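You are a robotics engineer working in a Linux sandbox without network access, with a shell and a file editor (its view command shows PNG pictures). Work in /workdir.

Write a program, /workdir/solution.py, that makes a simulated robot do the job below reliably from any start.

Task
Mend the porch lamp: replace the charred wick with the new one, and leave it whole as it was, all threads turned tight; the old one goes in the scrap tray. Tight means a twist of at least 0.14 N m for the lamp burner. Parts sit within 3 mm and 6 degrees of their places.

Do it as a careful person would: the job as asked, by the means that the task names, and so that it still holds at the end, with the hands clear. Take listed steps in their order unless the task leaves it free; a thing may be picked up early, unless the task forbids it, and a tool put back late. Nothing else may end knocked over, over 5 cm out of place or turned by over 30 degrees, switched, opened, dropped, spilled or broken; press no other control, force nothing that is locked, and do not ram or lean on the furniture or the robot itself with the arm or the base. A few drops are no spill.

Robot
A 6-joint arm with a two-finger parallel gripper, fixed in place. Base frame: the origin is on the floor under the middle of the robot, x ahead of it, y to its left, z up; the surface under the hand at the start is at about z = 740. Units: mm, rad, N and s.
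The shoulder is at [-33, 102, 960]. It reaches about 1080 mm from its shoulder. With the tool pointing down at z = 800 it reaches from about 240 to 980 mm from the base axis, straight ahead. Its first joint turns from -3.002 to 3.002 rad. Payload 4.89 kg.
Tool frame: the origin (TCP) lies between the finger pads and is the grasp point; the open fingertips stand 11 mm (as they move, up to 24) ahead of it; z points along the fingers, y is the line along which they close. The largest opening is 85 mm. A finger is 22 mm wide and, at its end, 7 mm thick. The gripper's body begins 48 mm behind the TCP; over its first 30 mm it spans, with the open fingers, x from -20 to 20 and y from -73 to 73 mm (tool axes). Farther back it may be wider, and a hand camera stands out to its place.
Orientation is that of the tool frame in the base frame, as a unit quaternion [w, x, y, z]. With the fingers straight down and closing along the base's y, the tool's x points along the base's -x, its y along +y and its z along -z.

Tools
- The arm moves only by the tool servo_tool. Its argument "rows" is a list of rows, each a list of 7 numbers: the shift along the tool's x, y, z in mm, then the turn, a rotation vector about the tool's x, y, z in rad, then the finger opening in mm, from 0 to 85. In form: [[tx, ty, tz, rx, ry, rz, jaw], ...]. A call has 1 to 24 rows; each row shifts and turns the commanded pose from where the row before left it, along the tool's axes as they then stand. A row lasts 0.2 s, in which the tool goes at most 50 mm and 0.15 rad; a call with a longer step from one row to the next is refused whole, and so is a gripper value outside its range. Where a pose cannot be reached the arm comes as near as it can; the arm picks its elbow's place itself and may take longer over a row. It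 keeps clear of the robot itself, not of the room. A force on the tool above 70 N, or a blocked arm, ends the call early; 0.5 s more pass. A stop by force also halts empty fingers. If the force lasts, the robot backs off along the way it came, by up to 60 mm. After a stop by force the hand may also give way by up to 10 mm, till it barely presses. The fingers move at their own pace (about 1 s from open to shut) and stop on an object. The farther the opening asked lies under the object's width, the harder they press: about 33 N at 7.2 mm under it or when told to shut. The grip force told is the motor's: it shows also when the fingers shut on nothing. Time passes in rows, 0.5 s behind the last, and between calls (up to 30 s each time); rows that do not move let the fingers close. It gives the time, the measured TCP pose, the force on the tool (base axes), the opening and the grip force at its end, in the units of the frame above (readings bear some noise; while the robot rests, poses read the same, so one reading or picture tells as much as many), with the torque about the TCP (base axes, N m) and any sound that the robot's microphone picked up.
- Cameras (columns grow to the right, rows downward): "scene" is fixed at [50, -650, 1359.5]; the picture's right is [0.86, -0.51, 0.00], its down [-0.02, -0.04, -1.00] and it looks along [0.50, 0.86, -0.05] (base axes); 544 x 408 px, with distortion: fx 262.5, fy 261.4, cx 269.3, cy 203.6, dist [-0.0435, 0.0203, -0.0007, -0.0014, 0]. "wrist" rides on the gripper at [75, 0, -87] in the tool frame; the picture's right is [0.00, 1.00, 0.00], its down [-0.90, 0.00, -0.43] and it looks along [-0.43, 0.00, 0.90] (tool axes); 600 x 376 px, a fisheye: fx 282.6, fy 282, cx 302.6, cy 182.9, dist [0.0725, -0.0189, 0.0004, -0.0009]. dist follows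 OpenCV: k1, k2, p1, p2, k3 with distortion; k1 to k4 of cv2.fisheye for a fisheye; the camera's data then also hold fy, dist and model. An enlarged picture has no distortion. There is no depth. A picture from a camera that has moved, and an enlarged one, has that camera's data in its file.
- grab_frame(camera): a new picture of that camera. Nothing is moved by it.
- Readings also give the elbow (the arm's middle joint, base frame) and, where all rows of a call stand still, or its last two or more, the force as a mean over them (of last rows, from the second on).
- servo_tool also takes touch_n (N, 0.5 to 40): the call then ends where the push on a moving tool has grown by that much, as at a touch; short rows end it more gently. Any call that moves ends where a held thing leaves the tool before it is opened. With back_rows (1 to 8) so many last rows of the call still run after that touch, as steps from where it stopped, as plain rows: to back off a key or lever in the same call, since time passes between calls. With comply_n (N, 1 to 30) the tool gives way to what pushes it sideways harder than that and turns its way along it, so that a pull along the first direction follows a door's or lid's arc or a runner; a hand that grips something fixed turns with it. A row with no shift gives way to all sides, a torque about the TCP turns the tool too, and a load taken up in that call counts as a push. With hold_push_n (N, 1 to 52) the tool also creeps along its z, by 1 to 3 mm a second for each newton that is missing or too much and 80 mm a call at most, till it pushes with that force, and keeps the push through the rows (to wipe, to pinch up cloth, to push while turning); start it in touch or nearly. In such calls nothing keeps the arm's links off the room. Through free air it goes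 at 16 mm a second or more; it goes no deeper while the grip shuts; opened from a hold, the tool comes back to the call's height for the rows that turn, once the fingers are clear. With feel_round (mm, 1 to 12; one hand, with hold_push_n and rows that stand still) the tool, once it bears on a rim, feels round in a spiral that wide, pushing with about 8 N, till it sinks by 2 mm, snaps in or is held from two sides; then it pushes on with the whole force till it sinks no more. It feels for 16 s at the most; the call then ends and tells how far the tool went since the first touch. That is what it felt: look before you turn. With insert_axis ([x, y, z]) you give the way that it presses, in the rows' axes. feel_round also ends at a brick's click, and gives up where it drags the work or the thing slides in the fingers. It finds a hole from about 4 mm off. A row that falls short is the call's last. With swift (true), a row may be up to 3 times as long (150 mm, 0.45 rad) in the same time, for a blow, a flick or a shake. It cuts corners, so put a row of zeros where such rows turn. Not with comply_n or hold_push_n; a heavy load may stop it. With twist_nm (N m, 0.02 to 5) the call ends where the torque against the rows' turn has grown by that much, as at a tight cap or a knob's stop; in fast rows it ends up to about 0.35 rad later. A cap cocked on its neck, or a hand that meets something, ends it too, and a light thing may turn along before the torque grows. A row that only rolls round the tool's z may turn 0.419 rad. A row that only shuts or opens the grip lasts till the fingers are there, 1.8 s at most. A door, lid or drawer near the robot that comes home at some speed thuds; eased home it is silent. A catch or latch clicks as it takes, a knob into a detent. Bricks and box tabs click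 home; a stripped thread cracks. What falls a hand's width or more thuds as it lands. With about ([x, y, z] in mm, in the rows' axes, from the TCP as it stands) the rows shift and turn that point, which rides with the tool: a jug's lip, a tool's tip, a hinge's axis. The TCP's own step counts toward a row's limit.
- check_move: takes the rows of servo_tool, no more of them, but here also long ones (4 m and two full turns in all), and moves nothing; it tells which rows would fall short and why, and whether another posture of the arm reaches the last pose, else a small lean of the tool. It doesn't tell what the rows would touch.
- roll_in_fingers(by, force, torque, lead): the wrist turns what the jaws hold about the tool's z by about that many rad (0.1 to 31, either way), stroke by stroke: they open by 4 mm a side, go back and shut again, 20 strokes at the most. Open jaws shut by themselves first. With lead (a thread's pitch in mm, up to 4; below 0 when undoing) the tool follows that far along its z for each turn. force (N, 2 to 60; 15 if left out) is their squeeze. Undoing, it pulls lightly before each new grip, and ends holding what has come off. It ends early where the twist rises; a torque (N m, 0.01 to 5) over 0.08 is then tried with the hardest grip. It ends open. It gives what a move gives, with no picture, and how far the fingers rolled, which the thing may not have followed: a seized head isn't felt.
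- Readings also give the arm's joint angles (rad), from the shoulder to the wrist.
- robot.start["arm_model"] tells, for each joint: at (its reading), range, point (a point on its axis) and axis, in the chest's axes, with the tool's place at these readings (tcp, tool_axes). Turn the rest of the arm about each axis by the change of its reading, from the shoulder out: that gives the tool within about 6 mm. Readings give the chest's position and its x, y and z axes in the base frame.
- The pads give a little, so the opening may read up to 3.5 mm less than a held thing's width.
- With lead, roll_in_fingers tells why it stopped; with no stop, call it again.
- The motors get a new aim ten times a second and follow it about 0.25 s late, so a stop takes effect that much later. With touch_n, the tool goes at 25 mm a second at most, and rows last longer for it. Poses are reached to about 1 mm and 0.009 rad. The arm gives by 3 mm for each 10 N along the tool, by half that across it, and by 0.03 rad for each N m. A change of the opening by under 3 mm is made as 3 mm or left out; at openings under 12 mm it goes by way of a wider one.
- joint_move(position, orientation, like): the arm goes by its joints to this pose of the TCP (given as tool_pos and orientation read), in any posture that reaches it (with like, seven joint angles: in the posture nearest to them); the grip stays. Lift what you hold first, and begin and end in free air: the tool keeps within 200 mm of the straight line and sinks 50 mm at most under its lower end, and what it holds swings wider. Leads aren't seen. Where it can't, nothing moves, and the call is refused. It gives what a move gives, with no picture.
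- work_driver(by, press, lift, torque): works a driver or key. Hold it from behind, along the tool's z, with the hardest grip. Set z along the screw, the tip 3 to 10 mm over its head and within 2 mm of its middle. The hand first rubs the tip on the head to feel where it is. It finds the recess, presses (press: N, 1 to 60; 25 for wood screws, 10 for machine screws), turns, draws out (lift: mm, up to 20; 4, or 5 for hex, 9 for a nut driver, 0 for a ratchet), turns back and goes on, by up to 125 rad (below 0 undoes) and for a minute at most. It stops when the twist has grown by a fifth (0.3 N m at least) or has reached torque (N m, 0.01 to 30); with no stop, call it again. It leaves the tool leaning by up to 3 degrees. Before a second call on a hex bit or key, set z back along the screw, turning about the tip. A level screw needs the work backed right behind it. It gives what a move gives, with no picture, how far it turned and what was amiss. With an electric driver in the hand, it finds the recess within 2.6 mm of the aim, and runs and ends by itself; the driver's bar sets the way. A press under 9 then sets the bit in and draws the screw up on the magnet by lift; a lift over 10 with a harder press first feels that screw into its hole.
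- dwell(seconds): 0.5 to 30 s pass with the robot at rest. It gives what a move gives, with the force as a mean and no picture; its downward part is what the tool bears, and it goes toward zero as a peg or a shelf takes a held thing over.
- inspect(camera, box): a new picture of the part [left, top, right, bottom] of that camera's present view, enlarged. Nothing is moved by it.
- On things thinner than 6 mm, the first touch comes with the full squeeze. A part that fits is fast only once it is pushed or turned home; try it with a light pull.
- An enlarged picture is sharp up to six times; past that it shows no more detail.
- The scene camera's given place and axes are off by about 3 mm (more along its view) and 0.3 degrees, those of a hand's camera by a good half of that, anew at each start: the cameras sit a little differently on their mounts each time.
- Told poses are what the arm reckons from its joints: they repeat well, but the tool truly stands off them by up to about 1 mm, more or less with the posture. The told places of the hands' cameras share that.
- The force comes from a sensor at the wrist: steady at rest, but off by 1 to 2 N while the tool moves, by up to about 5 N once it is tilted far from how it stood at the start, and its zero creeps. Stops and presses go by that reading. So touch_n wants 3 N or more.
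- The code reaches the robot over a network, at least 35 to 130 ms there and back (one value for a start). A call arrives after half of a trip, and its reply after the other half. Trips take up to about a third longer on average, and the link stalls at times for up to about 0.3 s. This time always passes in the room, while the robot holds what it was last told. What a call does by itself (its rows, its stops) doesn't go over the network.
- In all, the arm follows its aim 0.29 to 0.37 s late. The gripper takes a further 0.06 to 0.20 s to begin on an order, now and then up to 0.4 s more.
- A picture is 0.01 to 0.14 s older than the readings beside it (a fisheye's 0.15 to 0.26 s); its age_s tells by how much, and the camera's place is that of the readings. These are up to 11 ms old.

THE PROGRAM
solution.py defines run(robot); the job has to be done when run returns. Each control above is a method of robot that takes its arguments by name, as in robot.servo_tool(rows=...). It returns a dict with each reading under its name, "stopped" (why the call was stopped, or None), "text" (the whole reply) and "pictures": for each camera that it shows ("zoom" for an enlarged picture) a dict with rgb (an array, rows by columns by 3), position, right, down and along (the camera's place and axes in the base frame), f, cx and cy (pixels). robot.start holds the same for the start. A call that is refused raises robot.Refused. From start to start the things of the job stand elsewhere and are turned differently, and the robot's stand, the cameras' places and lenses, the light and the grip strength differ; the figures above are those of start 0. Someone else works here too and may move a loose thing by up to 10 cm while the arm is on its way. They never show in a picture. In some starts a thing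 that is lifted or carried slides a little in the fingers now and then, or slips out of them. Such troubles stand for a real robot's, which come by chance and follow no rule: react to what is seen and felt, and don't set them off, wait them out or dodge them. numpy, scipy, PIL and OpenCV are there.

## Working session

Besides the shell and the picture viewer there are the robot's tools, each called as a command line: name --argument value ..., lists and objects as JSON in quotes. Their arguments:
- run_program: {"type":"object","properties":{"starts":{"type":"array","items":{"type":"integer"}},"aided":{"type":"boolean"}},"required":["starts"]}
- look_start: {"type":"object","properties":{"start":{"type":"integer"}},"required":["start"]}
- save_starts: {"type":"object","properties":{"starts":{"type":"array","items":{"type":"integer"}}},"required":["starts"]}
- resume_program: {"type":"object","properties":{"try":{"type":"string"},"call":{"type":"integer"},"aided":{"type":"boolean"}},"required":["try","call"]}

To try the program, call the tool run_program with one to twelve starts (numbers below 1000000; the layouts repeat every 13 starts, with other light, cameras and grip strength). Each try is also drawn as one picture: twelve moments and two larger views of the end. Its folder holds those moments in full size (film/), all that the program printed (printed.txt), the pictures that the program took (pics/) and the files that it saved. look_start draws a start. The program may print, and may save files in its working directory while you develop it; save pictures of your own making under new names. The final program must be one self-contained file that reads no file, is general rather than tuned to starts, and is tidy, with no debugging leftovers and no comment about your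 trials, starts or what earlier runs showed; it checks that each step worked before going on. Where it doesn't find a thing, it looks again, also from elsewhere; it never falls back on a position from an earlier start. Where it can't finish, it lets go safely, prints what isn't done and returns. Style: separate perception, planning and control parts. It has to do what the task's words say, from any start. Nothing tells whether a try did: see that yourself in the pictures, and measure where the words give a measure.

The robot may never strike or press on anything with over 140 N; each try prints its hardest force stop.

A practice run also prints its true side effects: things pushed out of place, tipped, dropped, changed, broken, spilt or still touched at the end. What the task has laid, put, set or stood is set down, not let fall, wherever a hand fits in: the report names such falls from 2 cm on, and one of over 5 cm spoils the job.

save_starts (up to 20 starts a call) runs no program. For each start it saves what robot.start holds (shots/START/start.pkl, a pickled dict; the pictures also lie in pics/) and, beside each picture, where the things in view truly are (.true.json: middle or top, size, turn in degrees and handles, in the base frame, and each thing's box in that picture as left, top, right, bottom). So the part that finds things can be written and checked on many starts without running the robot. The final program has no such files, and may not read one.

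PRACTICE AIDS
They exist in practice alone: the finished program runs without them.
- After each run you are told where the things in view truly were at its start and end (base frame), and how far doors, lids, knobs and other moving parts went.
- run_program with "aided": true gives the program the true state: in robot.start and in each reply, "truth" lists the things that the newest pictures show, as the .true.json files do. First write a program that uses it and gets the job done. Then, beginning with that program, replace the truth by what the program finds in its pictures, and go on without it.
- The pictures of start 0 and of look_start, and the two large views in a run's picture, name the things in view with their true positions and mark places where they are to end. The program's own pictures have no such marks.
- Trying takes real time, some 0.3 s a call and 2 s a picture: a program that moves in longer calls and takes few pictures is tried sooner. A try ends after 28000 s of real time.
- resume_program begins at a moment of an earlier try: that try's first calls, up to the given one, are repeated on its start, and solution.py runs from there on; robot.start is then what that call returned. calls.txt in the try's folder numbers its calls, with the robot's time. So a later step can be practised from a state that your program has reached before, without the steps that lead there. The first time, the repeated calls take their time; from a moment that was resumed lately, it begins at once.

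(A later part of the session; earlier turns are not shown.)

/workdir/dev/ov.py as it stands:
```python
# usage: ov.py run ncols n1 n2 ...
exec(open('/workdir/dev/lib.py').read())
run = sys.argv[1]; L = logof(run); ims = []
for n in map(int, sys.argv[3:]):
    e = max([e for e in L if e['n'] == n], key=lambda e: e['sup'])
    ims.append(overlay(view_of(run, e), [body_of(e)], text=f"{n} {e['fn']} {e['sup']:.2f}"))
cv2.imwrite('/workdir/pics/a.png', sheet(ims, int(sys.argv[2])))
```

run_program --starts '[3,4,5,6,7]' --aided true

```text
start 3: the program ran to its end; ended at 212 s after 116 calls; force stops 0; side effects: none; picture: runs/011_start3/film.png
truly, at the start (base frame, mm): lamp font middle [664.0, 507.0, 798.0], turned 11.0 degrees; new wick middle [386.0, 732.0, 761.0], turned 93.0 degrees; glass chimney middle [664.0, 507.0, 920.0], turned 11.0 degrees; enamel shade middle [664.0, 507.0, 916.0], turned 11.0 degrees; lamp burner middle [664.0, 507.0, 841.0], turned 11.0 degrees; charred wick middle [664.0, 507.0, 839.0], turned 11.0 degrees; scrap tray inside top [734.0, 311.0, 744.0], turned -24.0 degrees; scrap tray middle [734.0, 311.0, 752.0], turned -24.0 degrees
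truly, at the end (base frame, mm): lamp font middle [664.0, 507.0, 798.0], turned 11.0 degrees; new wick middle [386.0, 732.0, 761.0], turned 93.0 degrees; glass chimney middle [664.0, 507.0, 920.0], turned 11.0 degrees; enamel shade middle [664.0, 507.0, 916.0], turned 11.0 degrees; lamp burner middle [664.0, 507.0, 841.0], turned 11.0 degrees; scrap tray inside top [734.0, 311.0, 744.0], turned -24.0 degrees
truly, parts that move: cake box left front ear turns from 90 (shut) to 0 (open) degrees: -0 at the start, -0 to -0 on the way, -0 at the end; cake box left side turns from 90 (shut) to 0 (open) degrees: 0 at the start, 0 to 0 on the way, 0 at the end; left sixth garden window turns from 0 (shut) to 70 (open) degrees: 0 at the start, 0 to 0 on the way, 0 at the end
-0.34, -0.43, 0.66] Mz-0.04 g85.2/0.0 
   107 grab_frame 
   108 t198 n3 d[0. 0. 0.] r0.00 j85  -> [230.1, 448.3, 1200.8] F[-0.34, -0.44, 0.65] Mz-0.04 g85.2/0.1 
   109 inspect [238, 121, 328, 211]
  * find_upright enamel shade mid [390.66 724.76 764.1 ] foot_z 740.0 ax [0.0, -0.0, 1.0] sup 0.07 view 1.00 (0.2s)  TRUE [664.0, 507.0, 916.0] yaw 11.0 tilt 0
  * find_lying enamel shade mid [364.96 729.16 763.18] foot_z 763.2 ax [0.883, -0.47, -0.001] sup 0.27 view 1.00 (2.3s)  TRUE [664.0, 507.0, 916.0] yaw 11.0 tilt 0
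   110 t205 n15 d[  15.2 -440.9   -4.6] r0.96 j85  -> [529.8, 99.0, 1199.6] F[-2.0, 0.4, 1.6] Mz-0.04 g85.2/0.1 
   111 t206 n3 d[0. 0. 0.] r0.00 j85  -> [529.6, 99.2, 1199.5] F[-1.75, 0.26, 1.43] Mz-0.04 g85.2/0.0 
   112 grab_frame 
   113 t208 n3 d[0. 0. 0.] r0.00 j85  -> [529.7, 99.2, 1199.5] F[-1.76, 0.31, 1.39] Mz-0.05 g85.2/0.1 
   114 inspect [510, 17, 600, 107]
  * find_upright enamel shade mid [389.81 739.14 764.1 ] foot_z 740.0 ax [-0.0, 0.0, 1.0] sup 0.10 view 1.00 (0.2s)  TRUE [664.0, 507.0, 916.0] yaw 11.0 tilt 0
  * find_lying enamel shade mid [365.82 736.21 763.12] foot_z 763.1 ax [0.998, 0.067, 0.001] sup 0.38 view 1.00 (3.1s)  TRUE [664.0, 507.0, 916.0] yaw 11.0 tilt 0
   115 t212 n3 d[0. 0. 0.] r0.00 j85  -> [529.7, 99.2, 1199.5] F[-1.75, 0.33, 1.38] Mz-0.04 g85.2/0.1 
   116 inspect [342, 208, 432, 298]
  * find_upright enamel shade mid [1171.09  548.75  764.1 ] foot_z 740.0 ax [-0.0, -0.0, 1.0] sup 0.10 view 0.20 (0.2s)  TRUE [664.0, 507.0, 916.0] yaw 11.0 tilt 0
  * find_lying enamel shade mid [1152.02  545.5   763.19] foot_z 763.2 ax [0.519, -0.855, -0.002] sup 0.77 view 0.46 (2.0s)  TRUE [664.0, 507.0, 916.0] yaw 11.0 tilt 0
Traceback (most recent call last):
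  File "solution.py", line 1403, in run
    try: _run(_S)
         ~~~~^^^^
  File "solution.py", line 1355, in run
    job.survey()
    ~~~~~~~~~~^^
  File "solution.py", line 1041, in survey
    self.calibrate()
    ~~~~~~~~~~~~~~^^
  File "solution.py", line 1397, in g
    print('#', name, *[x.name if isinstance(x, Part) else x.part.name if isinstance(x, Body) else '' for x in a]); return f(self, *a, **k)
                                                                                                                          ~^^^^^^^^^^^^^^^
  File "solution.py", line 1059, in calibrate
    shade = self.locate(SHADE)
  File "solution.py", line 1107, in locate
    raise Trouble(f"the {part.name} was not found")
<run_path>.Trouble: the enamel shade was not found

start 4: the program ran to its end; ended at 652 s after 370 calls; force stops 0; side effects: none; picture: runs/011_start4/film.png
truly, at the start (base frame, mm): lamp font middle [648.0, 569.0, 798.0], turned -60.0 degrees; new wick middle [418.0, 814.0, 751.0], turned 147.0 degrees; glass chimney middle [648.0, 569.0, 920.0], turned -60.0 degrees; enamel shade middle [648.0, 569.0, 916.0], turned -60.0 degrees; lamp burner middle [648.0, 569.0, 841.0], turned -60.0 degrees; scrap tray inside top [800.0, 381.0, 744.0], turned -47.0 degrees
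truly, at the end (base frame, mm): lamp font middle [649.0, 569.0, 798.0], turned -60.0 degrees; flame spreader middle [649.0, 568.0, 858.0], turned -58.0 degrees; glass chimney middle [650.0, 568.0, 920.0], turned -60.0 degrees; enamel shade middle [650.0, 568.0, 916.0], turned -59.0 degrees; lamp burner middle [649.0, 569.0, 841.0], turned -76.0 degrees; charred wick middle [810.0, 381.0, 765.0], turned -76.0 degrees; scrap tray inside top [800.0, 381.0, 744.0], turned -47.0 degrees
-0.94, -0.68] Mz0.01 g46.8/28.8 
   354 inspect [365, 92, 499, 227]
  * find_upright glass chimney mid [649.65 567.58 918.85] foot_z 851.4 ax [0.001, 0.001, 1.0] sup 0.87 view 0.74 (0.2s)  TRUE [649.0, 569.0, 920.0] yaw -60.0 tilt 0
   355 t625 n3 d[0. 0. 0.] r0.00 j36  -> [721.6, 482.5, 1054.1] F[0.49, -0.9, -0.71] Mz0.01 g46.8/28.3 
   356 inspect [158, 68, 462, 372]
  * find_in_hand enamel shade mid [ 722.47  482.41 1024.49] foot_z 1000.4 ax [0.001, 0.005, 1.0] sup 0.89 view 0.87 (0.1s) tool [-0.61 -0.68 53.71] TRUE [722.0, 482.0, 1026.0] yaw -60.0 tilt 0
   357 t627 n7 d[ -6.4 111.7   5.9] r-0.00 j36  -> [649.2, 567.9, 1048.8] F[0.4, -0.8, -1.1] Mz0.0 g46.8/29.3 
   358 t628 n3 d[0. 0. 0.] r0.00 j36  -> [649.3, 567.7, 1048.8] F[0.72, -0.99, -0.95] Mz0.01 g46.8/28.9 
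   359 inspect [157, 70, 460, 373]
  * find_in_hand enamel shade mid [ 650.21  568.   1018.94] foot_z 994.8 ax [0.001, -0.002, 1.0] sup 0.87 view 0.89 (0.1s) tool [-0.79 -0.56 53.96] TRUE [650.0, 568.0, 1020.0] yaw -59.0 tilt 0
   360 t629 n2 d[ 0.4 -0.1 -0.2] r0.00 j36  -> [649.3, 567.7, 1048.8] F[0.8, -1.0, -1.0] Mz0.0 g46.8/28.8 
   361 t635 n24 d[ 0.1 -0.1 47.7] r0.00 j36 {'touch_n': 5.0} -> [649.1, 567.5, 1001.1] F[0.3, -1.1, -0.7] Mz0.0 g46.8/28.7 
   362 t640 n24 d[ 0.1 -0.1 47.7] r0.00 j36 {'touch_n': 5.0} -> [649.0, 568.2, 953.2] F[0.3, -0.9, -0.8] Mz0.01 g46.8/28.5 
   363 t642 n8 d[ 0.  -0.  15.9] r0.00 j36 {'touch_n': 5.0} -> [649.3, 567.7, 944.3] F[0.2, -0.5, 0.7] Mz0.01 g46.8/28.4 stopped in row 7: the force on the tool changed by as much as was asked; the commanded pose now lies on the row's line, as far along as the tool got
   364 t644 n2 d[0. 0. 0.] r0.00 j64  -> [649.3, 567.7, 944.3] F[0.54, -0.83, 0.34] Mz0.01 g64.7/0.0 
   365 t645 n3 d[ -0.    0.  -22.3] r0.00 j64  -> [649.1, 567.4, 966.6] F[0.4, -0.7, -0.5] Mz0.0 g64.7/0.0 
# put_on enamel shade
   366 t647 n4 d[ -0.1   0.1 -48.1] r0.00 j64  -> [649.1, 567.5, 1014.9] F[0.3, -1.1, -0.3] Mz0.0 g64.7/0.0 
   367 t648 n2 d[-1.3 -0.4 -8. ] r0.00 j85  -> [650.4, 567.6, 1022.0] F[0.4, -1.1, -0.6] Mz-0.02 g84.8/0.0 
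   368 t649 n3 d[0. 0. 0.] r0.00 j85  -> [650.4, 567.6, 1022.1] F[0.18, -1.08, -0.45] Mz-0.01 g84.8/0.1 
   369 inspect [199, 54, 415, 271]
  * find_upright enamel shade mid [650.38 567.55 914.77] foot_z 890.7 ax [0.0, -0.003, 1.0] sup 0.94 view 0.77 (0.2s)  TRUE [650.0, 568.0, 916.0] yaw -59.0 tilt 0
   370 t652 n12 d[ 339.1    0.3 -117.8] r-0.00 j85  -> [405.6, 333.2, 1139.2] F[0.6, -1.3, -0.3] Mz0.0 g84.8/0.1

start 5: the program ran to its end; ended at 566 s after 336 calls; force stops 0; side effects: none; picture: runs/011_start5/film.png
truly, at the start (base frame, mm): lamp font middle [543.0, 533.0, 798.0], turned -105.0 degrees; new wick middle [462.0, 736.0, 770.0], turned 33.0 degrees; glass chimney middle [543.0, 533.0, 920.0], turned -105.0 degrees; enamel shade middle [543.0, 533.0, 916.0], turned -105.0 degrees; lamp burner middle [543.0, 533.0, 841.0], turned -105.0 degrees; charred wick middle [543.0, 533.0, 839.0], turned -105.0 degrees; scrap tray inside top [797.0, 316.0, 744.0], turned -33.0 degrees
truly, at the end (base frame, mm): lamp font middle [543.0, 533.0, 798.0], turned -105.0 degrees; flame spreader middle [543.0, 532.0, 858.0], turned -106.0 degrees; glass chimney middle [543.0, 532.0, 920.0], turned -105.0 degrees; enamel shade middle [543.0, 532.0, 916.0], turned -106.0 degrees; lamp burner middle [543.0, 533.0, 841.0], turned -121.0 degrees; charred wick middle [810.0, 315.0, 765.0], turned -131.0 degrees; scrap tray inside top [797.0, 316.0, 744.0], turned -33.0 degrees
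.68] Mz-0.02 g46.5/39.1 
   320 inspect [357, 94, 493, 230]
  * find_upright glass chimney mid [544.28 531.57 919.6 ] foot_z 852.1 ax [0.003, 0.001, 1.0] sup 0.83 view 0.75 (0.2s)  TRUE [544.0, 533.0, 920.0] yaw -105.0 tilt 0
   321 t540 n3 d[0. 0. 0.] r0.00 j36  -> [619.9, 448.6, 1055.1] F[0.11, -0.05, -0.69] Mz-0.02 g46.5/38.9 
   322 inspect [142, 67, 449, 374]
  * find_in_hand enamel shade mid [ 620.08  448.65 1025.58] foot_z 1001.5 ax [-0.003, 0.001, 1.0] sup 0.91 view 0.88 (0.1s) tool [-0.29 -0.21 53.62] TRUE [620.0, 449.0, 1026.0] yaw -106.0 tilt 0
   323 t542 n7 d[ -9.5 111.4   6. ] r0.00 j36  -> [544.0, 531.8, 1049.6] F[0.7, 0.0, -0.6] Mz-0.01 g46.5/39.1 
   324 t543 n3 d[0. 0. 0.] r0.00 j36  -> [544.1, 531.6, 1049.7] F[0.61, 0.05, -0.52] Mz-0.01 g46.5/39.5 
   325 inspect [143, 66, 449, 372]
  * find_in_hand enamel shade mid [ 544.16  531.66 1020.46] foot_z 996.4 ax [0.004, -0.0, 1.0] sup 0.90 view 0.88 (0.1s) tool [-0.33 -0.3  53.34] TRUE [544.0, 532.0, 1021.0] yaw -106.0 tilt 0
   326 t544 n2 d[ 0.1 -0.   0.4] r-0.00 j36  -> [544.1, 531.6, 1049.7] F[0.6, 0.1, -0.5] Mz-0.01 g46.5/39.5 
   327 t550 n24 d[-0.2 -0.2 47.3] r0.00 j36 {'touch_n': 5.0} -> [543.9, 531.2, 1001.3] F[-0.2, 0.1, -0.1] Mz-0.02 g46.5/39.8 
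   328 t555 n24 d[-0.2 -0.2 47.3] r0.00 j36 {'touch_n': 5.0} -> [543.6, 531.7, 953.3] F[0.4, 0.3, 0.0] Mz-0.01 g46.5/39.7 
   329 t557 n9 d[-0.1 -0.1 17.7] r0.00 j36 {'touch_n': 5.0} -> [543.6, 531.6, 944.5] F[0.1, 0.7, 1.0] Mz0.0 g46.5/38.7 stopped in row 7: the force on the tool changed by as much as was asked; the commanded pose now lies on the row's line, as far along as the tool got
   330 t559 n2 d[0. 0. 0.] r0.00 j64  -> [543.6, 531.6, 944.5] F[0.18, 0.75, 0.64] Mz-0.01 g64.4/0.2 
   331 t560 n3 d[  0.1   0.1 -23.1] r0.00 j64  -> [543.4, 531.5, 967.8] F[0.6, 0.6, -0.6] Mz-0.03 g64.4/0.1 
# put_on enamel shade
   332 t561 n4 d[  0.2   0.3 -47.9] r0.00 j64  -> [543.1, 531.4, 1015.6] F[-0.4, 0.7, -0.3] Mz-0.02 g64.4/0.1 
   333 t562 n2 d[-0.2  0.1 -7.9] r-0.00 j85  -> [542.9, 531.0, 1023.0] F[0.2, 0.4, 0.1] Mz-0.02 g85.1/0.1 
   334 t564 n3 d[0. 0. 0.] r0.00 j85  -> [542.9, 531.1, 1023.0] F[0.18, 0.35, -0.05] Mz-0.03 g85.1/0.0 
   335 inspect [189, 53, 407, 271]
  * find_upright enamel shade mid [543.46 531.77 915.36] foot_z 891.3 ax [0.003, -0.001, 1.0] sup 0.95 view 0.77 (0.2s)  TRUE [543.0, 532.0, 916.0] yaw -106.0 tilt 0
   336 t566 n9 d[ 238.6   -0.2 -116.6] r0.00 j85  -> [382.3, 355.1, 1139.9] F[0.3, 0.7, -0.3] Mz-0.02 g85.1/0.0

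start 6: the program ran to its end; ended at 614 s after 339 calls; force stops 0; side effects: none; picture: runs/011_start6/film.png
truly, at the start (base frame, mm): lamp font middle [564.0, 606.0, 798.0], turned -59.0 degrees; new wick middle [341.0, 808.0, 770.0], turned -150.0 degrees; glass chimney middle [564.0, 606.0, 920.0], turned -59.0 degrees; enamel shade middle [564.0, 606.0, 916.0], turned -59.0 degrees; lamp burner middle [564.0, 606.0, 841.0], turned -59.0 degrees; scrap tray inside top [790.0, 467.0, 744.0], turned -53.0 degrees
truly, at the end (base frame, mm): lamp font middle [563.0, 605.0, 798.0], turned -59.0 degrees; flame spreader middle [563.0, 605.0, 858.0], turned -59.0 degrees; glass chimney middle [564.0, 606.0, 920.0], turned -58.0 degrees; enamel shade middle [564.0, 606.0, 916.0], turned -59.0 degrees; lamp burner middle [563.0, 605.0, 841.0], turned -71.0 degrees; charred wick middle [797.0, 464.0, 765.0], turned -77.0 degrees; scrap tray inside top [790.0, 467.0, 744.0], turned -53.0 degrees
06 918.89] foot_z 851.4 ax [0.003, 0.003, 1.0] sup 0.88 view 0.75 (0.2s)  TRUE [564.0, 606.0, 920.0] yaw -58.0 tilt 0
   323 t584 n3 d[0. 0. 0.] r0.00 j36  -> [643.4, 527.6, 1053.8] F[0.19, -0.27, -0.8] Mz-0.02 g46.8/43.4 
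   324 inspect [145, 63, 453, 371]
  * find_in_hand enamel shade mid [ 642.83  527.56 1024.45] foot_z 1000.4 ax [-0.0, 0.004, 1.0] sup 0.87 view 0.89 (0.1s) tool [ 0.51  0.25 53.45] TRUE [644.0, 528.0, 1026.0] yaw -59.0 tilt 0
   325 t586 n7 d[ -8.2 110.8   6.2] r0.00 j36  -> [563.5, 605.5, 1048.3] F[-0.9, -0.3, -0.5] Mz-0.02 g46.8/44.2 
   326 t588 n3 d[0. 0. 0.] r0.00 j36  -> [563.6, 605.3, 1048.3] F[-0.33, -0.18, -0.64] Mz-0.01 g46.8/43.5 
   327 inspect [146, 63, 454, 371]
  * find_in_hand enamel shade mid [ 562.64  605.16 1018.78] foot_z 994.7 ax [0.004, -0.001, 1.0] sup 0.90 view 0.89 (0.1s) tool [ 0.84  0.31 53.62] TRUE [564.0, 606.0, 1020.0] yaw -59.0 tilt 0
   328 t589 n2 d[-0.2 -0.1 -0.2] r0.00 j36  -> [563.6, 605.4, 1048.3] F[-0.4, -0.1, -0.4] Mz-0.03 g46.8/43.9 
   329 t595 n24 d[ 0.1 -0.3 47.7] r0.00 j36 {'touch_n': 5.0} -> [563.9, 605.7, 1000.6] F[0.6, -0.1, -0.6] Mz0.0 g46.8/43.7 
   330 t600 n24 d[ 0.1 -0.3 47.7] r0.00 j36 {'touch_n': 5.0} -> [564.1, 605.8, 952.2] F[0.4, 0.0, -0.5] Mz-0.01 g46.8/43.7 
   331 t602 n8 d[ 0.  -0.1 15.9] r0.00 j36 {'touch_n': 5.0} -> [563.8, 605.5, 944.0] F[0.0, -0.4, 1.4] Mz-0.01 g46.8/43.8 stopped in row 8: the force on the tool changed by as much as was asked; the commanded pose now lies on the row's line, as far along as the tool got
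   332 t604 n2 d[0. 0. 0.] r0.00 j64  -> [563.8, 605.5, 944.0] F[-0.23, 0.08, 0.64] Mz-0.02 g64.7/0.0 
   333 t605 n3 d[ -0.1   0.1 -22.9] r0.00 j64  -> [564.0, 605.7, 966.8] F[0.5, 0.1, -1.3] Mz-0.02 g64.7/0.0 
# put_on enamel shade
   334 t607 n4 d[ -0.1   0.3 -48.1] r0.00 j64  -> [563.4, 605.2, 1014.7] F[0.4, 0.0, -1.1] Mz-0.04 g64.7/0.0 
   335 t608 n2 d[ 0.4  0.7 -7.9] r0.00 j85  -> [562.3, 605.4, 1022.9] F[0.3, 0.0, 0.2] Mz-0.03 g84.8/0.1 
   336 t610 n3 d[0. 0. 0.] r0.00 j85  -> [562.5, 605.4, 1022.8] F[0.35, 0.0, -0.34] Mz-0.02 g84.8/0.0 
   337 inspect [191, 52, 408, 269]
  * find_upright enamel shade mid [563.11 605.63 914.8 ] foot_z 890.7 ax [0.004, -0.001, 1.0] sup 0.95 view 0.77 (0.2s)  TRUE [564.0, 606.0, 916.0] yaw -59.0 tilt 0
   338 t613 n11 d[ 306.8    0.1 -117.2] r-0.00 j85  -> [366.1, 369.1, 1138.7] F[0.7, 0.3, 0.0] Mz-0.03 g84.8/0.1 
   339 t614 n2 d[-0.6 -0.2 -1.3] r0.00 j85  -> [366.7, 369.7, 1140.2] F[1.1, 0.0, 0.0] Mz-0.04 g84.8/0.0

start 7: the program ran to its end; ended at 592 s after 343 calls; force stops 0; side effects: none; picture: runs/011_start7/film.png
truly, at the start (base frame, mm): lamp font middle [530.0, 578.0, 798.0], turned -51.0 degrees; new wick middle [373.0, 847.0, 770.0], turned -67.0 degrees; glass chimney middle [530.0, 578.0, 920.0], turned -51.0 degrees; enamel shade middle [530.0, 578.0, 916.0], turned -51.0 degrees; lamp burner middle [530.0, 578.0, 841.0], turned -51.0 degrees; scrap tray inside top [774.0, 477.0, 744.0], turned -15.0 degrees
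truly, at the end (base frame, mm): lamp font middle [532.0, 580.0, 798.0], turned -57.0 degrees; flame spreader middle [532.0, 580.0, 858.0], turned -50.0 degrees; glass chimney middle [532.0, 581.0, 920.0], turned -51.0 degrees; enamel shade middle [532.0, 581.0, 916.0], turned -51.0 degrees; lamp burner middle [532.0, 580.0, 841.0], turned -75.0 degrees; charred wick middle [785.0, 479.0, 765.0], turned -67.0 degrees; scrap tray inside top [774.0, 477.0, 744.0], turned -15.0 degrees
id [534.72 580.55 920.46] foot_z 853.0 ax [0.004, -0.001, 1.0] sup 0.85 view 0.75 (0.2s)  TRUE [533.0, 580.0, 920.0] yaw -51.0 tilt 0
   327 t563 n3 d[0. 0. 0.] r0.00 j36  -> [614.5, 503.5, 1055.5] F[0.03, 0.08, -0.73] Mz-0.01 g46.7/29.2 
   328 inspect [149, 68, 456, 375]
  * find_in_hand enamel shade mid [ 615.23  502.97 1026.42] foot_z 1002.3 ax [-0.004, 0.003, 1.0] sup 0.89 view 0.89 (0.1s) tool [-0.19 -0.73 53.18] TRUE [613.0, 503.0, 1026.0] yaw -51.0 tilt 0
   329 t565 n7 d[ -8.7 111.9   5.7] r-0.00 j36  -> [533.4, 581.2, 1049.3] F[1.0, 0.4, -0.7] Mz0.0 g46.7/28.8 
   330 t567 n3 d[0. 0. 0.] r0.00 j36  -> [533.5, 581.0, 1049.4] F[0.98, 0.45, -0.54] Mz0.01 g46.7/29.9 
   331 inspect [148, 68, 455, 375]
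  * find_in_hand enamel shade mid [ 533.98  580.61 1020.43] foot_z 996.3 ax [0.001, -0.005, 1.0] sup 0.88 view 0.89 (0.1s) tool [ 0.01 -0.7  53.06] TRUE [532.0, 581.0, 1020.0] yaw -51.0 tilt 0
   332 t568 n2 d[-0.2 -0.1  0.1] r-0.00 j36  -> [533.5, 581.0, 1049.4] F[1.1, 0.3, -0.7] Mz0.01 g46.7/29.4 
   333 t573 n24 d[-0.  -0.  47.4] r0.00 j36 {'touch_n': 5.0} -> [533.5, 581.3, 1001.8] F[0.3, 0.3, -0.8] Mz0.03 g46.7/29.3 
   334 t579 n24 d[-0.  -0.  47.4] r0.00 j36 {'touch_n': 5.0} -> [534.0, 581.5, 952.9] F[0.4, 0.3, -0.2] Mz0.03 g46.7/29.6 
   335 t581 n9 d[-0.  -0.  17.8] r0.00 j36 {'touch_n': 5.0} -> [533.8, 581.3, 945.1] F[0.0, -0.5, 1.1] Mz0.02 g46.7/29.4 stopped in row 7: the force on the tool changed by as much as was asked; the commanded pose now lies on the row's line, as far along as the tool got
   336 t582 n2 d[0. 0. 0.] r0.00 j64  -> [533.8, 581.2, 945.0] F[0.14, -0.35, 0.7] Mz0.02 g65.0/0.0 
   337 t584 n3 d[  0.    0.  -23.3] r0.00 j64  -> [533.9, 581.1, 968.1] F[0.8, 0.6, 0.4] Mz-0.01 g65.0/0.1 
# put_on enamel shade
   338 t585 n4 d[  0.1   0.  -47.6] r0.00 j64  -> [533.8, 581.2, 1015.8] F[0.1, 0.2, -0.4] Mz-0.02 g65.0/0.1 
   339 t586 n2 d[-0.1 -0.5 -8.2] r0.00 j85  -> [533.7, 581.2, 1023.9] F[0.2, 0.0, 0.2] Mz0.0 g84.7/0.1 
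   340 t587 n3 d[0. 0. 0.] r0.00 j85  -> [533.7, 581.2, 1023.8] F[0.14, 0.05, 0.31] Mz0.0 g84.7/0.0 
   341 inspect [193, 54, 410, 272]
  * find_upright enamel shade mid [534.47 580.88 916.09] foot_z 892.0 ax [0.001, -0.005, 1.0] sup 0.94 view 0.77 (0.2s)  TRUE [532.0, 581.0, 916.0] yaw -51.0 tilt 0
   342 t590 n10 d[ 270.2    0.6 -115.3] r-0.00 j85  -> [362.7, 372.3, 1138.7] F[0.4, -0.3, 0.2] Mz0.0 g84.7/0.1 
   343 t592 n2 d[-0.2 -0.6 -1.3] r0.00 j85  -> [363.5, 372.0, 1139.9] F[0.4, 0.0, -0.2] Mz0.01 g84.7/0.1
```

```bash
cd /workdir; head -50 runs/011_start3/printed.txt | cut -c1-220; for s in 4 5 6 7; do echo == $s; grep -n "Trying" runs/011_start$s/printed.txt; done
```

```text
     1 t2 n5 d[  -8.    -0.7 -124.5] r-0.19 j85  -> [531.1, 93.3, 1200.1] F[-0.9, -1.7, 2.1] Mz0.07 g85.2/0.1 
     2 t3 n3 d[0. 0. 0.] r0.00 j85  -> [531.1, 93.3, 1199.9] F[-1.08, -1.69, 2.27] Mz0.07 g85.2/0.1 
     3 grab_frame 
     4 t4 n3 d[0. 0. 0.] r0.00 j85  -> [531.1, 93.3, 1199.9] F[-1.06, -1.76, 2.27] Mz0.06 g85.2/0.1 
     5 inspect [438, 134, 548, 244]
  * find_upright enamel shade mid [661.28 515.93 916.04] foot_z 891.9 ax [0.001, -0.005, 1.0] sup 0.63 view 0.81 (1.3s)  TRUE [664.0, 507.0, 916.0] yaw 11.0 tilt 0
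# calibrate
     6 t9 n15 d[-260.3  325.2  216.6] r-0.51 j85  -> [660.8, 515.9, 1022.5] F[-0.8, -0.1, 0.7] Mz-0.01 g85.2/0.1 
     7 t10 n3 d[0. 0. 0.] r0.00 j85  -> [660.9, 515.6, 1022.7] F[-0.6, -0.18, 0.56] Mz-0.01 g85.2/0.0 
     8 inspect [193, 53, 411, 271]
  * find_upright enamel shade mid [662.87 508.06 916.32] foot_z 892.2 ax [-0.007, 0.006, 1.0] sup 0.48 view 0.78 (1.3s)  TRUE [664.0, 507.0, 916.0] yaw 11.0 tilt 0
     9 t13 n3 d[0. 0. 0.] r0.00 j85  -> [660.9, 515.6, 1022.6] F[-0.61, -0.21, 0.58] Mz-0.01 g85.2/0.1 
    10 inspect [137, 0, 467, 330]
  * find_upright enamel shade mid [662.7  507.99 916.24] foot_z 892.1 ax [-0.004, 0.005, 1.0] sup 0.55 view 0.78 (2.3s)  TRUE [664.0, 507.0, 916.0] yaw 11.0 tilt 0
# search_table enamel shade
    11 t18 n12 d[ 284.2   -0.  -217.1] r0.00 j85  -> [424.2, 312.7, 1200.2] F[-0.9, -0.4, 1.6] Mz-0.01 g85.2/0.0 
    12 t20 n3 d[0. 0. 0.] r0.00 j85  -> [423.8, 312.2, 1200.2] F[-0.65, -0.74, 1.88] Mz0.0 g85.2/0.1 
    13 grab_frame 
    14 t21 n3 d[0. 0. 0.] r0.00 j85  -> [424.0, 312.0, 1200.2] F[-0.63, -0.72, 1.91] Mz0.01 g85.2/0.2 
    15 inspect [406, 99, 496, 189]
  * find_upright enamel shade mid [367.04 728.7  764.1 ] foot_z 740.0 ax [0.0, 0.0, 1.0] sup 0.09 view 1.00 (0.2s)  TRUE [664.0, 507.0, 916.0] yaw 11.0 tilt 0
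  * find_lying enamel shade mid [391.8  731.06 762.9 ] foot_z 762.8 ax [-0.999, 0.042, 0.005] sup 0.33 view 1.00 (3.5s)  TRUE [664.0, 507.0, 916.0] yaw 11.0 tilt 0
    16 t26 n3 d[0. 0. 0.] r0.00 j85  -> [423.9, 312.0, 1200.2] F[-0.65, -0.74, 1.93] Mz-0.01 g85.2/0.1 
    17 inspect [510, 122, 600, 212]
  * find_upright enamel shade mid [ 118.62 1137.68  764.1 ] foot_z 740.0 ax [0.0, 0.0, 1.0] sup 0.14 view 1.00 (0.3s)  TRUE [664.0, 507.0, 916.0] yaw 11.0 tilt 0
  * find_lying enamel shade mid [ 137.01 1125.37  763.12] foot_z 763.1 ax [0.977, 0.211, -0.0] sup 0.50 view 1.00 (3.1s)  TRUE [664.0, 507.0, 916.0] yaw 11.0 tilt 0
    18 t32 n8 d[  7.9 235.   -2.3] r-0.48 j85  -> [230.1, 449.3, 1200.0] F[-0.5, -1.1, 1.6] Mz-0.02 g85.2/0.1 
    19 t33 n3 d[0. 0. 0.] r0.00 j85  -> [230.3, 449.1, 1199.9] F[-0.5, -1.09, 1.72] Mz-0.02 g85.2/0.0 
    20 grab_frame 
    21 t35 n3 d[0. 0. 0.] r0.00 j85  -> [230.3, 449.1, 1199.9] F[-0.5, -1.04, 1.72] Mz-0.02 g85.2/0.1 
    22 inspect [239, 122, 329, 212]
  * find_upright enamel shade mid [391.62 726.83 764.1 ] foot_z 740.0 ax [0.0, -0.0, 1.0] sup 0.07 view 1.00 (0.2s)  TRUE [664.0, 507.0, 916.0] yaw 11.0 tilt 0
  * find_lying enamel shade mid [389.56 718.01 763.06] foot_z 762.9 ax [-0.93, 0.368, 0.009] sup 0.26 view 1.00 (2.5s)  TRUE [664.0, 507.0, 916.0] yaw 11.0 tilt 0
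    23 t42 n15 d[  15.4 -441.1   -4.6] r0.96 j85  -> [529.5, 99.8, 1200.6] F[-0.8, -0.9, 2.1] Mz0.03 g85.2/0.0 
    24 t43 n3 d[0. 0. 0.] r0.00 j85  -> [529.3, 99.9, 1200.5] F[-1.05, -0.9, 2.17] Mz0.03 g85.2/0.1 
    25 grab_frame 
    26 t44 n3 d[0. 0. 0.] r0.00 j85  -> [529.3, 99.9, 1200.5] F[-1.07, -0.94, 2.17] Mz0.03 g85.2/0.2 
    27 inspect [510, 17, 600, 107]
  * find_upright enamel shade mid [366.65 737.08 764.1 ] foot_z 740.0 ax [-0.0, 0.001, 1.0] sup 0.12 view 1.00 (0.3s)  TRUE [664.0, 507.0, 916.0] yaw 11.0 tilt 0
  * find_lying enamel shade mid [391.47 739.55 762.07] foot_z 762.0 ax [-0.997, -0.071, 0.001] sup 0.31 view 1.00 (3.2s)  TRUE [664.0, 507.0, 916.0] yaw 11.0 tilt 0
    28 t49 n3 d[0. 0. 0.] r0.00 j85  -> [529.3, 99.9, 1200.5] F[-1.11, -0.91, 2.22] Mz0.02 g85.2/0.1 
    29 inspect [342, 208, 432, 298]
  * find_upright enamel shade mid [1170.21  548.33  764.1 ] foot_z 740.0 ax [-0.0, 0.0, 1.0] sup 0.10 view 0.20 (0.2s)  TRUE [664.0, 507.0, 916.0] yaw 11.0 tilt 0
  * find_lying enamel shade mid [1147.05  542.68  763.17] foot_z 763.2 ax [0.518, -0.855, -0.002] sup 0.73 view 0.50 (2.1s)  TRUE [664.0, 507.0, 916.0] yaw 11.0 tilt 0
    30 t56 n20 d[-363.7  192.2  512.5] r-0.23 j85  -> [969.5, 452.6, 860.1] F[-1.1, -1.7, 3.0] Mz0.08 g85.2/0.1 
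    31 t57 n2 d[-0.8  1.3 -0.6] r-0.00 j85  -> [969.4, 454.0, 861.4] F[-1.4, -1.7, 2.6] Mz0.06 g85.2/0.1 
    32 t58 n3 d[0. 0. 0.] r0.00 j85  -> [969.4, 454.0, 861.5] F[-1.34, -1.58, 2.7] Mz0.04 g85.2/0.1 
    33 inspect [232, 174, 371, 314]
  * find_upright enamel shade mid [1162.86  560.3   764.14] foot_z 740.0 ax [0.0, 0.0, 1.0] sup 0.10 view 1.00 (0.1s)  TRUE [664.0, 507.0, 916.0] yaw 11.0 tilt 0
  * find_lying enamel shade mid [1149.9   544.75  763.26] foot_z 763.2 ax [0.374, -0.928, 0.001] sup 0.55 view 1.00 (1.1s)  TRUE [664.0, 507.0, 916.0] yaw 11.0 tilt 0
== 4
== 5
== 6
== 7
```

View /workdir/runs/011_start3/film.png

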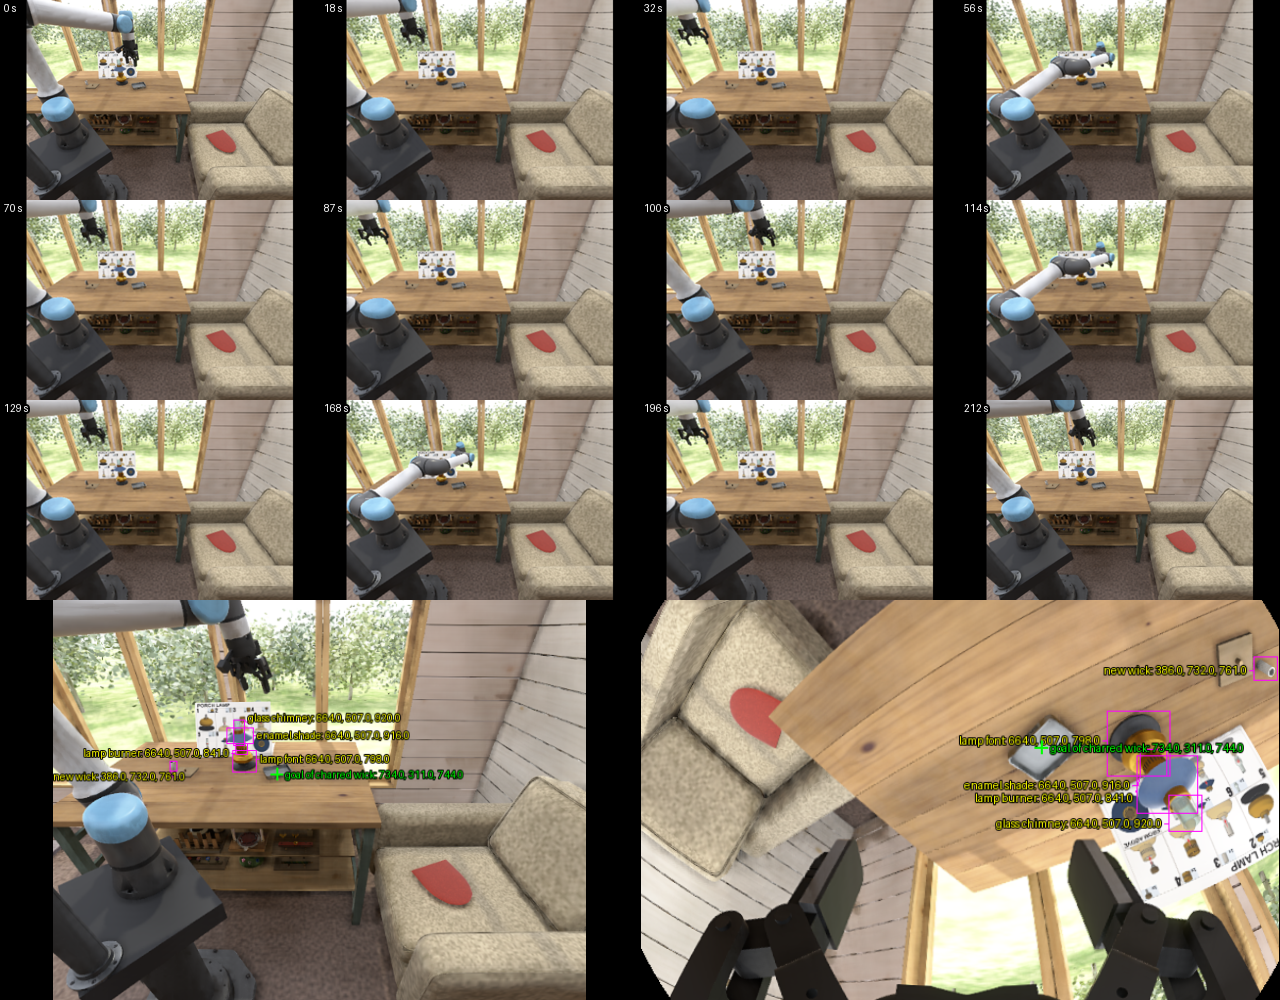

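```bash
cd /workdir && python3 dev/ov.py 011_start3 3 5 8 10 29 && python3 -c "
import cv2; print(cv2.imread('pics/a.png').shape)"
```

```text
(1200, 1800, 3)
```

View /workdir/pics/a.png

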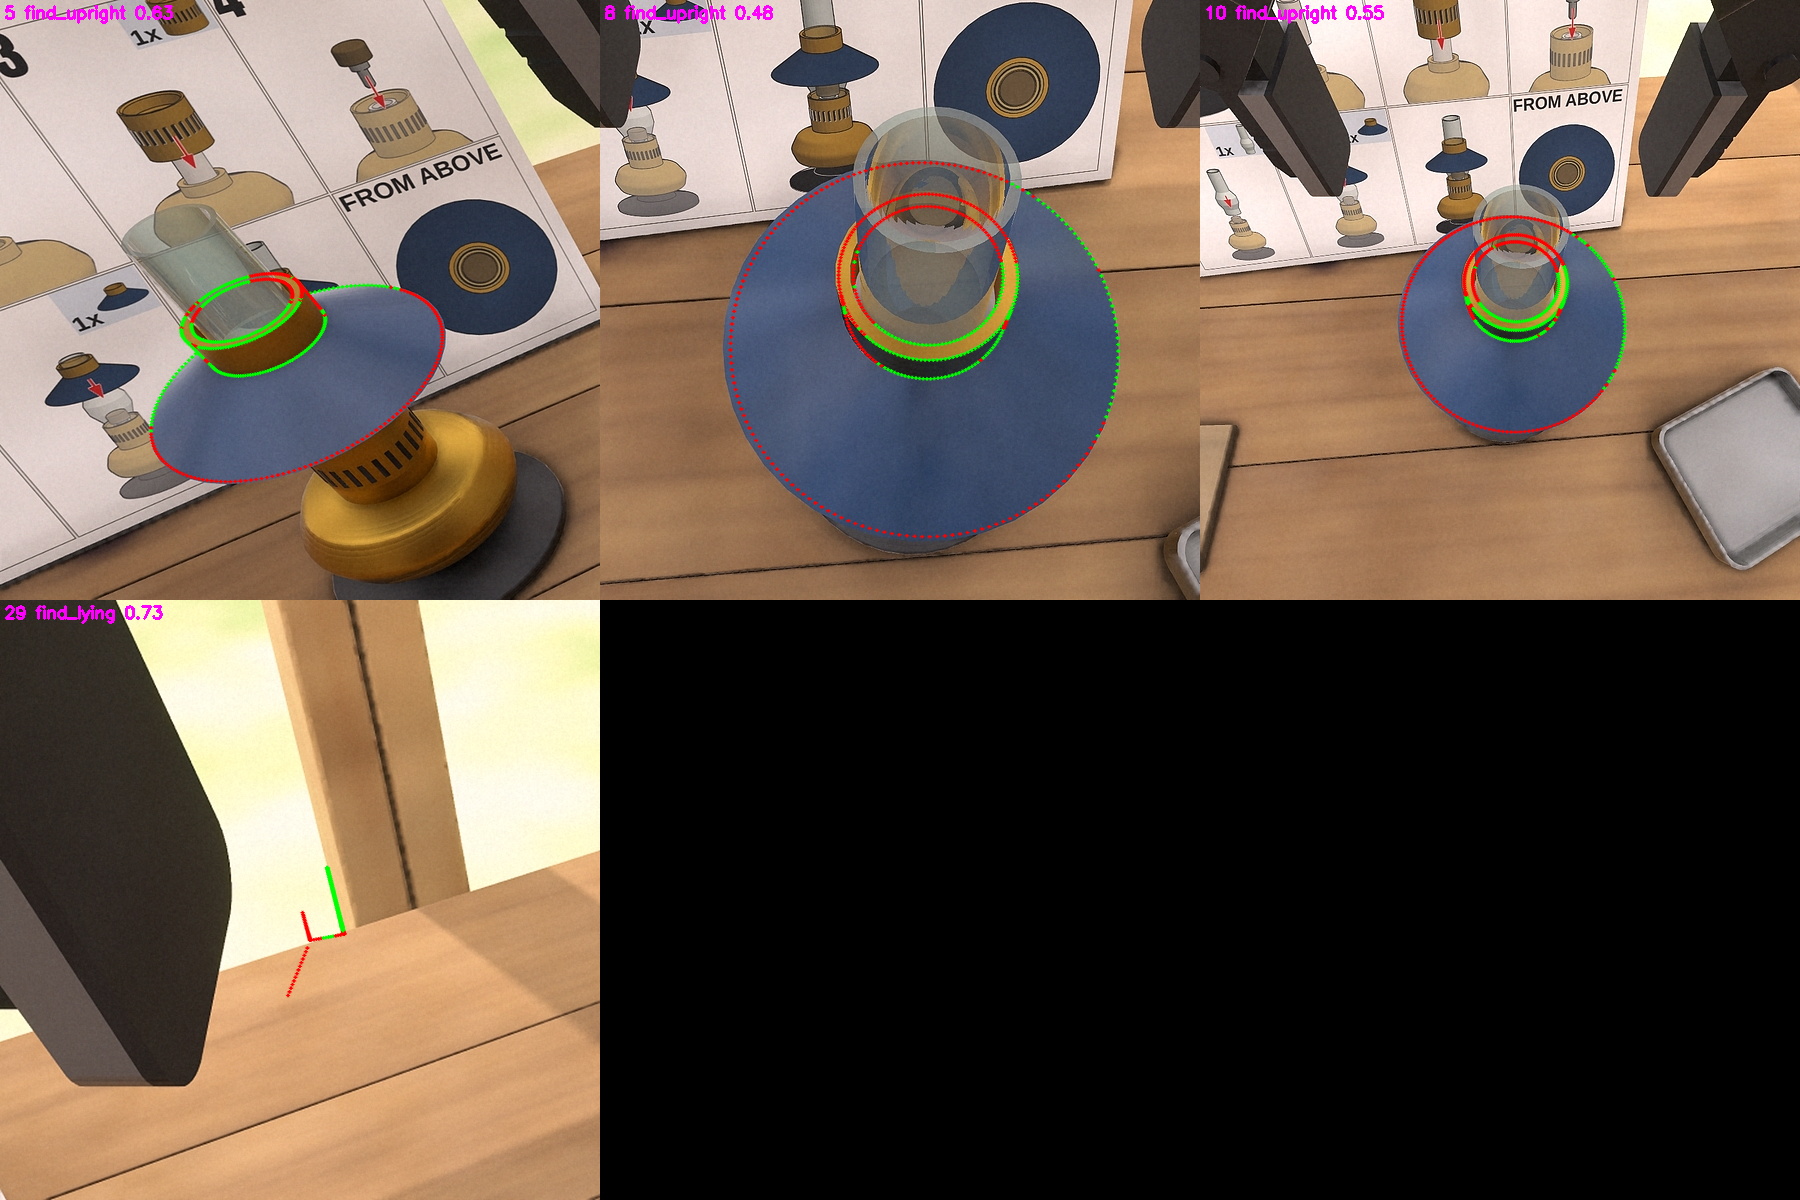

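```bash
cd /workdir && for s in 4 5 6 7; do echo == $s; grep find_mount runs/011_start$s/printed.txt; awk '/# tighten/{f=1} /# put_on flame/{f=0} f' runs/011_start$s/printed.txt | grep -v "j6[0-9]  ->" | tail -12 | cut -c1-210; done; for s in 0 1 2; do grep find_mount runs/010_start$s/printed.txt; done
```

```text
== 4
  * find_mount_error [-1.83 -1.62 -1.63]
   263 t459 n2 d[0. 0. 0.] r0.00 j36  -> [649.5, 568.7, 867.9] F[0.31, -1.14, -0.32] Mz0.02 g47.6/30.1 
   264 t465 n24 d[0. 0. 0.] r5.24 j36 {'hold_push_n': 5.0, 'twist_nm': 0.12} -> [648.0, 568.2, 865.5] F[-5.0, -3.0, 3.6] Mz0.04 g46.8/29.7 
   270 t476 n2 d[0. 0. 0.] r0.00 j36  -> [649.8, 568.8, 866.1] F[0.38, -0.32, -0.23] Mz-0.01 g48.4/30.0 
   271 t482 n24 d[0. 0. 0.] r5.24 j36 {'hold_push_n': 5.0, 'twist_nm': 0.12} -> [648.9, 569.9, 863.5] F[0.5, 2.6, 4.2] Mz0.04 g48.4/29.8 
   277 t492 n2 d[0. 0. 0.] r0.00 j36  -> [649.3, 568.7, 863.2] F[0.42, -0.59, -0.33] Mz0.0 g48.7/29.9 
   278 t498 n24 d[0. 0. 0.] r5.24 j36 {'hold_push_n': 5.0, 'twist_nm': 0.12} -> [649.0, 569.8, 860.6] F[-1.7, -0.5, 6.0] Mz0.04 g48.7/30.3 
   284 t508 n2 d[0. 0. 0.] r0.00 j36  -> [649.3, 568.9, 861.2] F[0.4, -0.92, -0.35] Mz0.0 g46.8/30.2 
   285 t512 n24 d[0. 0. 0.] r5.24 j36 {'hold_push_n': 5.0, 'twist_nm': 0.12} -> [647.6, 568.4, 860.0] F[0.7, -1.4, 0.0] Mz-0.13 g46.8/29.8 stopped in row 14: the torque grew by the amount asked; the commanded p
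   286 t513 n1 d[0. 0. 0.] r0.05 j36  -> [647.6, 568.5, 859.9] F[0.8, -0.6, -0.5] Mz0.14 g46.8/29.8 
   287 t514 n1 d[0. 0. 0.] r0.05 j36  -> [647.6, 568.5, 859.9] F[0.7, -0.6, -0.2] Mz0.19 g46.8/29.9 
   288 t515 n1 d[0. 0. 0.] r0.05 j36  -> [647.5, 568.6, 859.9] F[0.6, -0.3, 0.2] Mz0.22 g46.8/30.1 
   289 t516 n1 d[0. 0. 0.] r0.05 j36  -> [647.5, 568.6, 859.9] F[0.8, -0.1, 0.1] Mz0.24 g46.8/29.4 
== 5
  * find_mount_error [ 2.06 -0.3  -0.06]
   227 t378 n6 d[-0.1  0.1 23.8] r-0.00 j68 {'touch_n': 6.0} -> [543.3, 532.7, 868.6] F[0.5, 0.0, 0.6] Mz0.0 g68.3/0.1 
   230 t381 n2 d[0. 0. 0.] r0.00 j36  -> [543.5, 532.3, 869.0] F[0.52, -0.8, 0.62] Mz-0.02 g47.6/43.4 
   231 t387 n24 d[0. 0. 0.] r5.24 j36 {'hold_push_n': 5.0, 'twist_nm': 0.12} -> [542.6, 531.7, 866.2] F[-1.2, -4.0, 4.7] Mz0.03 g46.8/42.2 
   237 t397 n2 d[0. 0. 0.] r0.00 j36  -> [543.0, 532.2, 867.0] F[0.17, -0.02, -0.21] Mz-0.01 g48.7/44.4 
   238 t403 n24 d[0. 0. 0.] r5.24 j36 {'hold_push_n': 5.0, 'twist_nm': 0.12} -> [543.2, 532.2, 864.8] F[-0.3, -0.1, 3.4] Mz0.04 g48.7/43.7 
   244 t413 n2 d[0. 0. 0.] r0.00 j36  -> [542.9, 532.2, 863.9] F[0.13, -0.36, -0.11] Mz0.01 g48.7/43.6 
   245 t418 n24 d[0. 0. 0.] r5.24 j36 {'hold_push_n': 5.0, 'twist_nm': 0.12} -> [543.0, 532.3, 861.2] F[-0.4, -0.7, 4.3] Mz0.01 g48.7/43.4 
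   251 t428 n2 d[0. 0. 0.] r0.00 j36  -> [542.4, 532.2, 862.3] F[-0.04, 0.48, 0.0] Mz-0.01 g46.8/40.4 
   252 t432 n24 d[0. 0. 0.] r5.24 j36 {'hold_push_n': 5.0, 'twist_nm': 0.12} -> [543.4, 532.3, 860.6] F[-0.1, 0.5, 0.1] Mz-0.19 g46.8/40.6 stopped in row 16: the torque grew by the amount asked; the commanded p
   253 t433 n1 d[0. 0. 0.] r0.05 j36  -> [543.4, 532.3, 860.6] F[0.6, 0.2, -0.3] Mz0.2 g46.8/40.4 
   254 t434 n1 d[0. 0. 0.] r0.05 j36  -> [543.4, 532.3, 860.6] F[0.0, 0.2, 0.2] Mz0.22 g46.8/40.2 
   255 t435 n1 d[0. 0. 0.] r0.05 j36  -> [543.4, 532.3, 860.6] F[0.0, 0.1, 0.1] Mz0.24 g46.8/40.6 
== 6
  * find_mount_error [ 1.83  0.55 -0.43]
   230 t411 n7 d[-0.1  0.1 24. ] r0.00 j68 {'touch_n': 6.0} -> [562.5, 604.8, 868.3] F[0.1, -0.1, -0.6] Mz-0.01 g69.2/0.1 
   233 t415 n2 d[0. 0. 0.] r0.00 j36  -> [562.5, 605.3, 868.6] F[-0.43, 0.96, -0.16] Mz0.01 g47.6/43.4 
   234 t421 n24 d[0. 0. 0.] r5.24 j36 {'hold_push_n': 5.0, 'twist_nm': 0.12} -> [563.7, 605.6, 866.1] F[2.6, 2.8, 3.1] Mz0.02 g46.8/44.0 
   240 t432 n2 d[0. 0. 0.] r0.00 j36  -> [561.8, 605.2, 866.0] F[-0.06, 2.11, 0.06] Mz-0.02 g48.4/43.8 
   241 t440 n24 d[0. 0. 0.] r5.24 j36 {'hold_push_n': 5.0, 'twist_nm': 0.12} -> [563.0, 604.2, 863.4] F[1.8, -1.6, 3.5] Mz0.01 g48.4/43.1 
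   247 t451 n2 d[0. 0. 0.] r0.00 j36  -> [562.3, 605.2, 863.2] F[-0.02, 1.54, 0.22] Mz-0.02 g48.7/44.0 
   248 t457 n24 d[0. 0. 0.] r5.24 j36 {'hold_push_n': 5.0, 'twist_nm': 0.12} -> [562.9, 604.1, 860.8] F[0.0, -0.7, 3.8] Mz0.01 g48.7/43.6 
   254 t468 n2 d[0. 0. 0.] r0.00 j36  -> [561.6, 605.0, 861.0] F[-0.03, 2.19, 1.0] Mz-0.04 g46.8/43.9 
   255 t472 n24 d[0. 0. 0.] r5.24 j36 {'hold_push_n': 5.0, 'twist_nm': 0.12} -> [565.0, 605.9, 859.8] F[0.1, 1.6, 0.0] Mz-0.19 g46.8/43.4 stopped in row 15: the torque grew by the amount asked; the commanded po
   256 t473 n1 d[0. 0. 0.] r0.05 j36  -> [565.0, 605.9, 859.8] F[-0.3, 0.1, 0.1] Mz0.17 g46.8/44.0 
   257 t474 n1 d[0. 0. 0.] r0.05 j36  -> [565.1, 605.8, 859.7] F[0.2, -0.7, -0.1] Mz0.19 g46.8/43.6 
   258 t475 n1 d[0. 0. 0.] r0.05 j36  -> [565.1, 605.7, 859.7] F[0.5, 0.0, 0.4] Mz0.22 g46.8/44.1 
== 7
  * find_mount_error [ 0.21 -1.44 -0.57]
# tighten burner
   234 t399 n6 d[-0.1  0.  23.9] r0.00 j68 {'touch_n': 6.0} -> [532.3, 578.6, 869.0] F[0.1, 0.2, 0.3] Mz0.03 g68.0/0.1 
   237 t403 n2 d[0. 0. 0.] r0.00 j36  -> [532.4, 578.2, 869.3] F[-0.25, -1.43, 0.88] Mz0.03 g47.9/30.8 
   238 t408 n24 d[0. 0. 0.] r5.24 j36 {'hold_push_n': 5.0, 'twist_nm': 0.12} -> [530.4, 577.5, 867.0] F[-3.9, -3.8, 2.6] Mz0.04 g46.7/31.0 
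   244 t419 n2 d[0. 0. 0.] r0.00 j36  -> [532.6, 578.2, 867.9] F[0.52, -1.72, 0.86] Mz-0.01 g48.3/30.8 
   245 t426 n24 d[0. 0. 0.] r5.24 j36 {'hold_push_n': 5.0, 'twist_nm': 0.12} -> [533.5, 581.4, 865.5] F[2.1, 7.0, 4.6] Mz0.03 g48.3/30.8 
   251 t437 n2 d[0. 0. 0.] r0.00 j36  -> [531.5, 579.4, 865.3] F[-0.39, 2.11, 0.0] Mz0.01 g48.6/30.9 
   252 t442 n24 d[0. 0. 0.] r5.24 j36 {'hold_push_n': 5.0, 'twist_nm': 0.12} -> [532.3, 578.6, 862.8] F[0.5, -0.5, 3.3] Mz0.04 g48.6/30.2 
   258 t453 n2 d[0. 0. 0.] r0.00 j36  -> [531.4, 579.3, 862.6] F[0.26, 2.46, 0.82] Mz0.03 g46.7/31.0 
   259 t456 n24 d[0. 0. 0.] r5.24 j36 {'hold_push_n': 5.0, 'twist_nm': 0.12} -> [533.9, 580.0, 861.1] F[-0.4, 0.7, 0.8] Mz-0.18 g46.7/30.9 stopped in row 16: the torque grew by the amount asked; the commanded p
   260 t457 n1 d[0. 0. 0.] r0.05 j36  -> [533.9, 580.0, 861.1] F[-0.3, -0.2, 0.3] Mz0.23 g46.7/30.5 
   261 t458 n1 d[0. 0. 0.] r0.05 j36  -> [533.9, 579.9, 861.1] F[0.2, -0.1, -0.4] Mz0.27 g46.7/30.6 
  * find_mount_error [2.6  0.2  0.08]
  * find_mount_error [1.6  1.42 2.17]
  * find_mount_error [-2.37  0.36  2.53]
```

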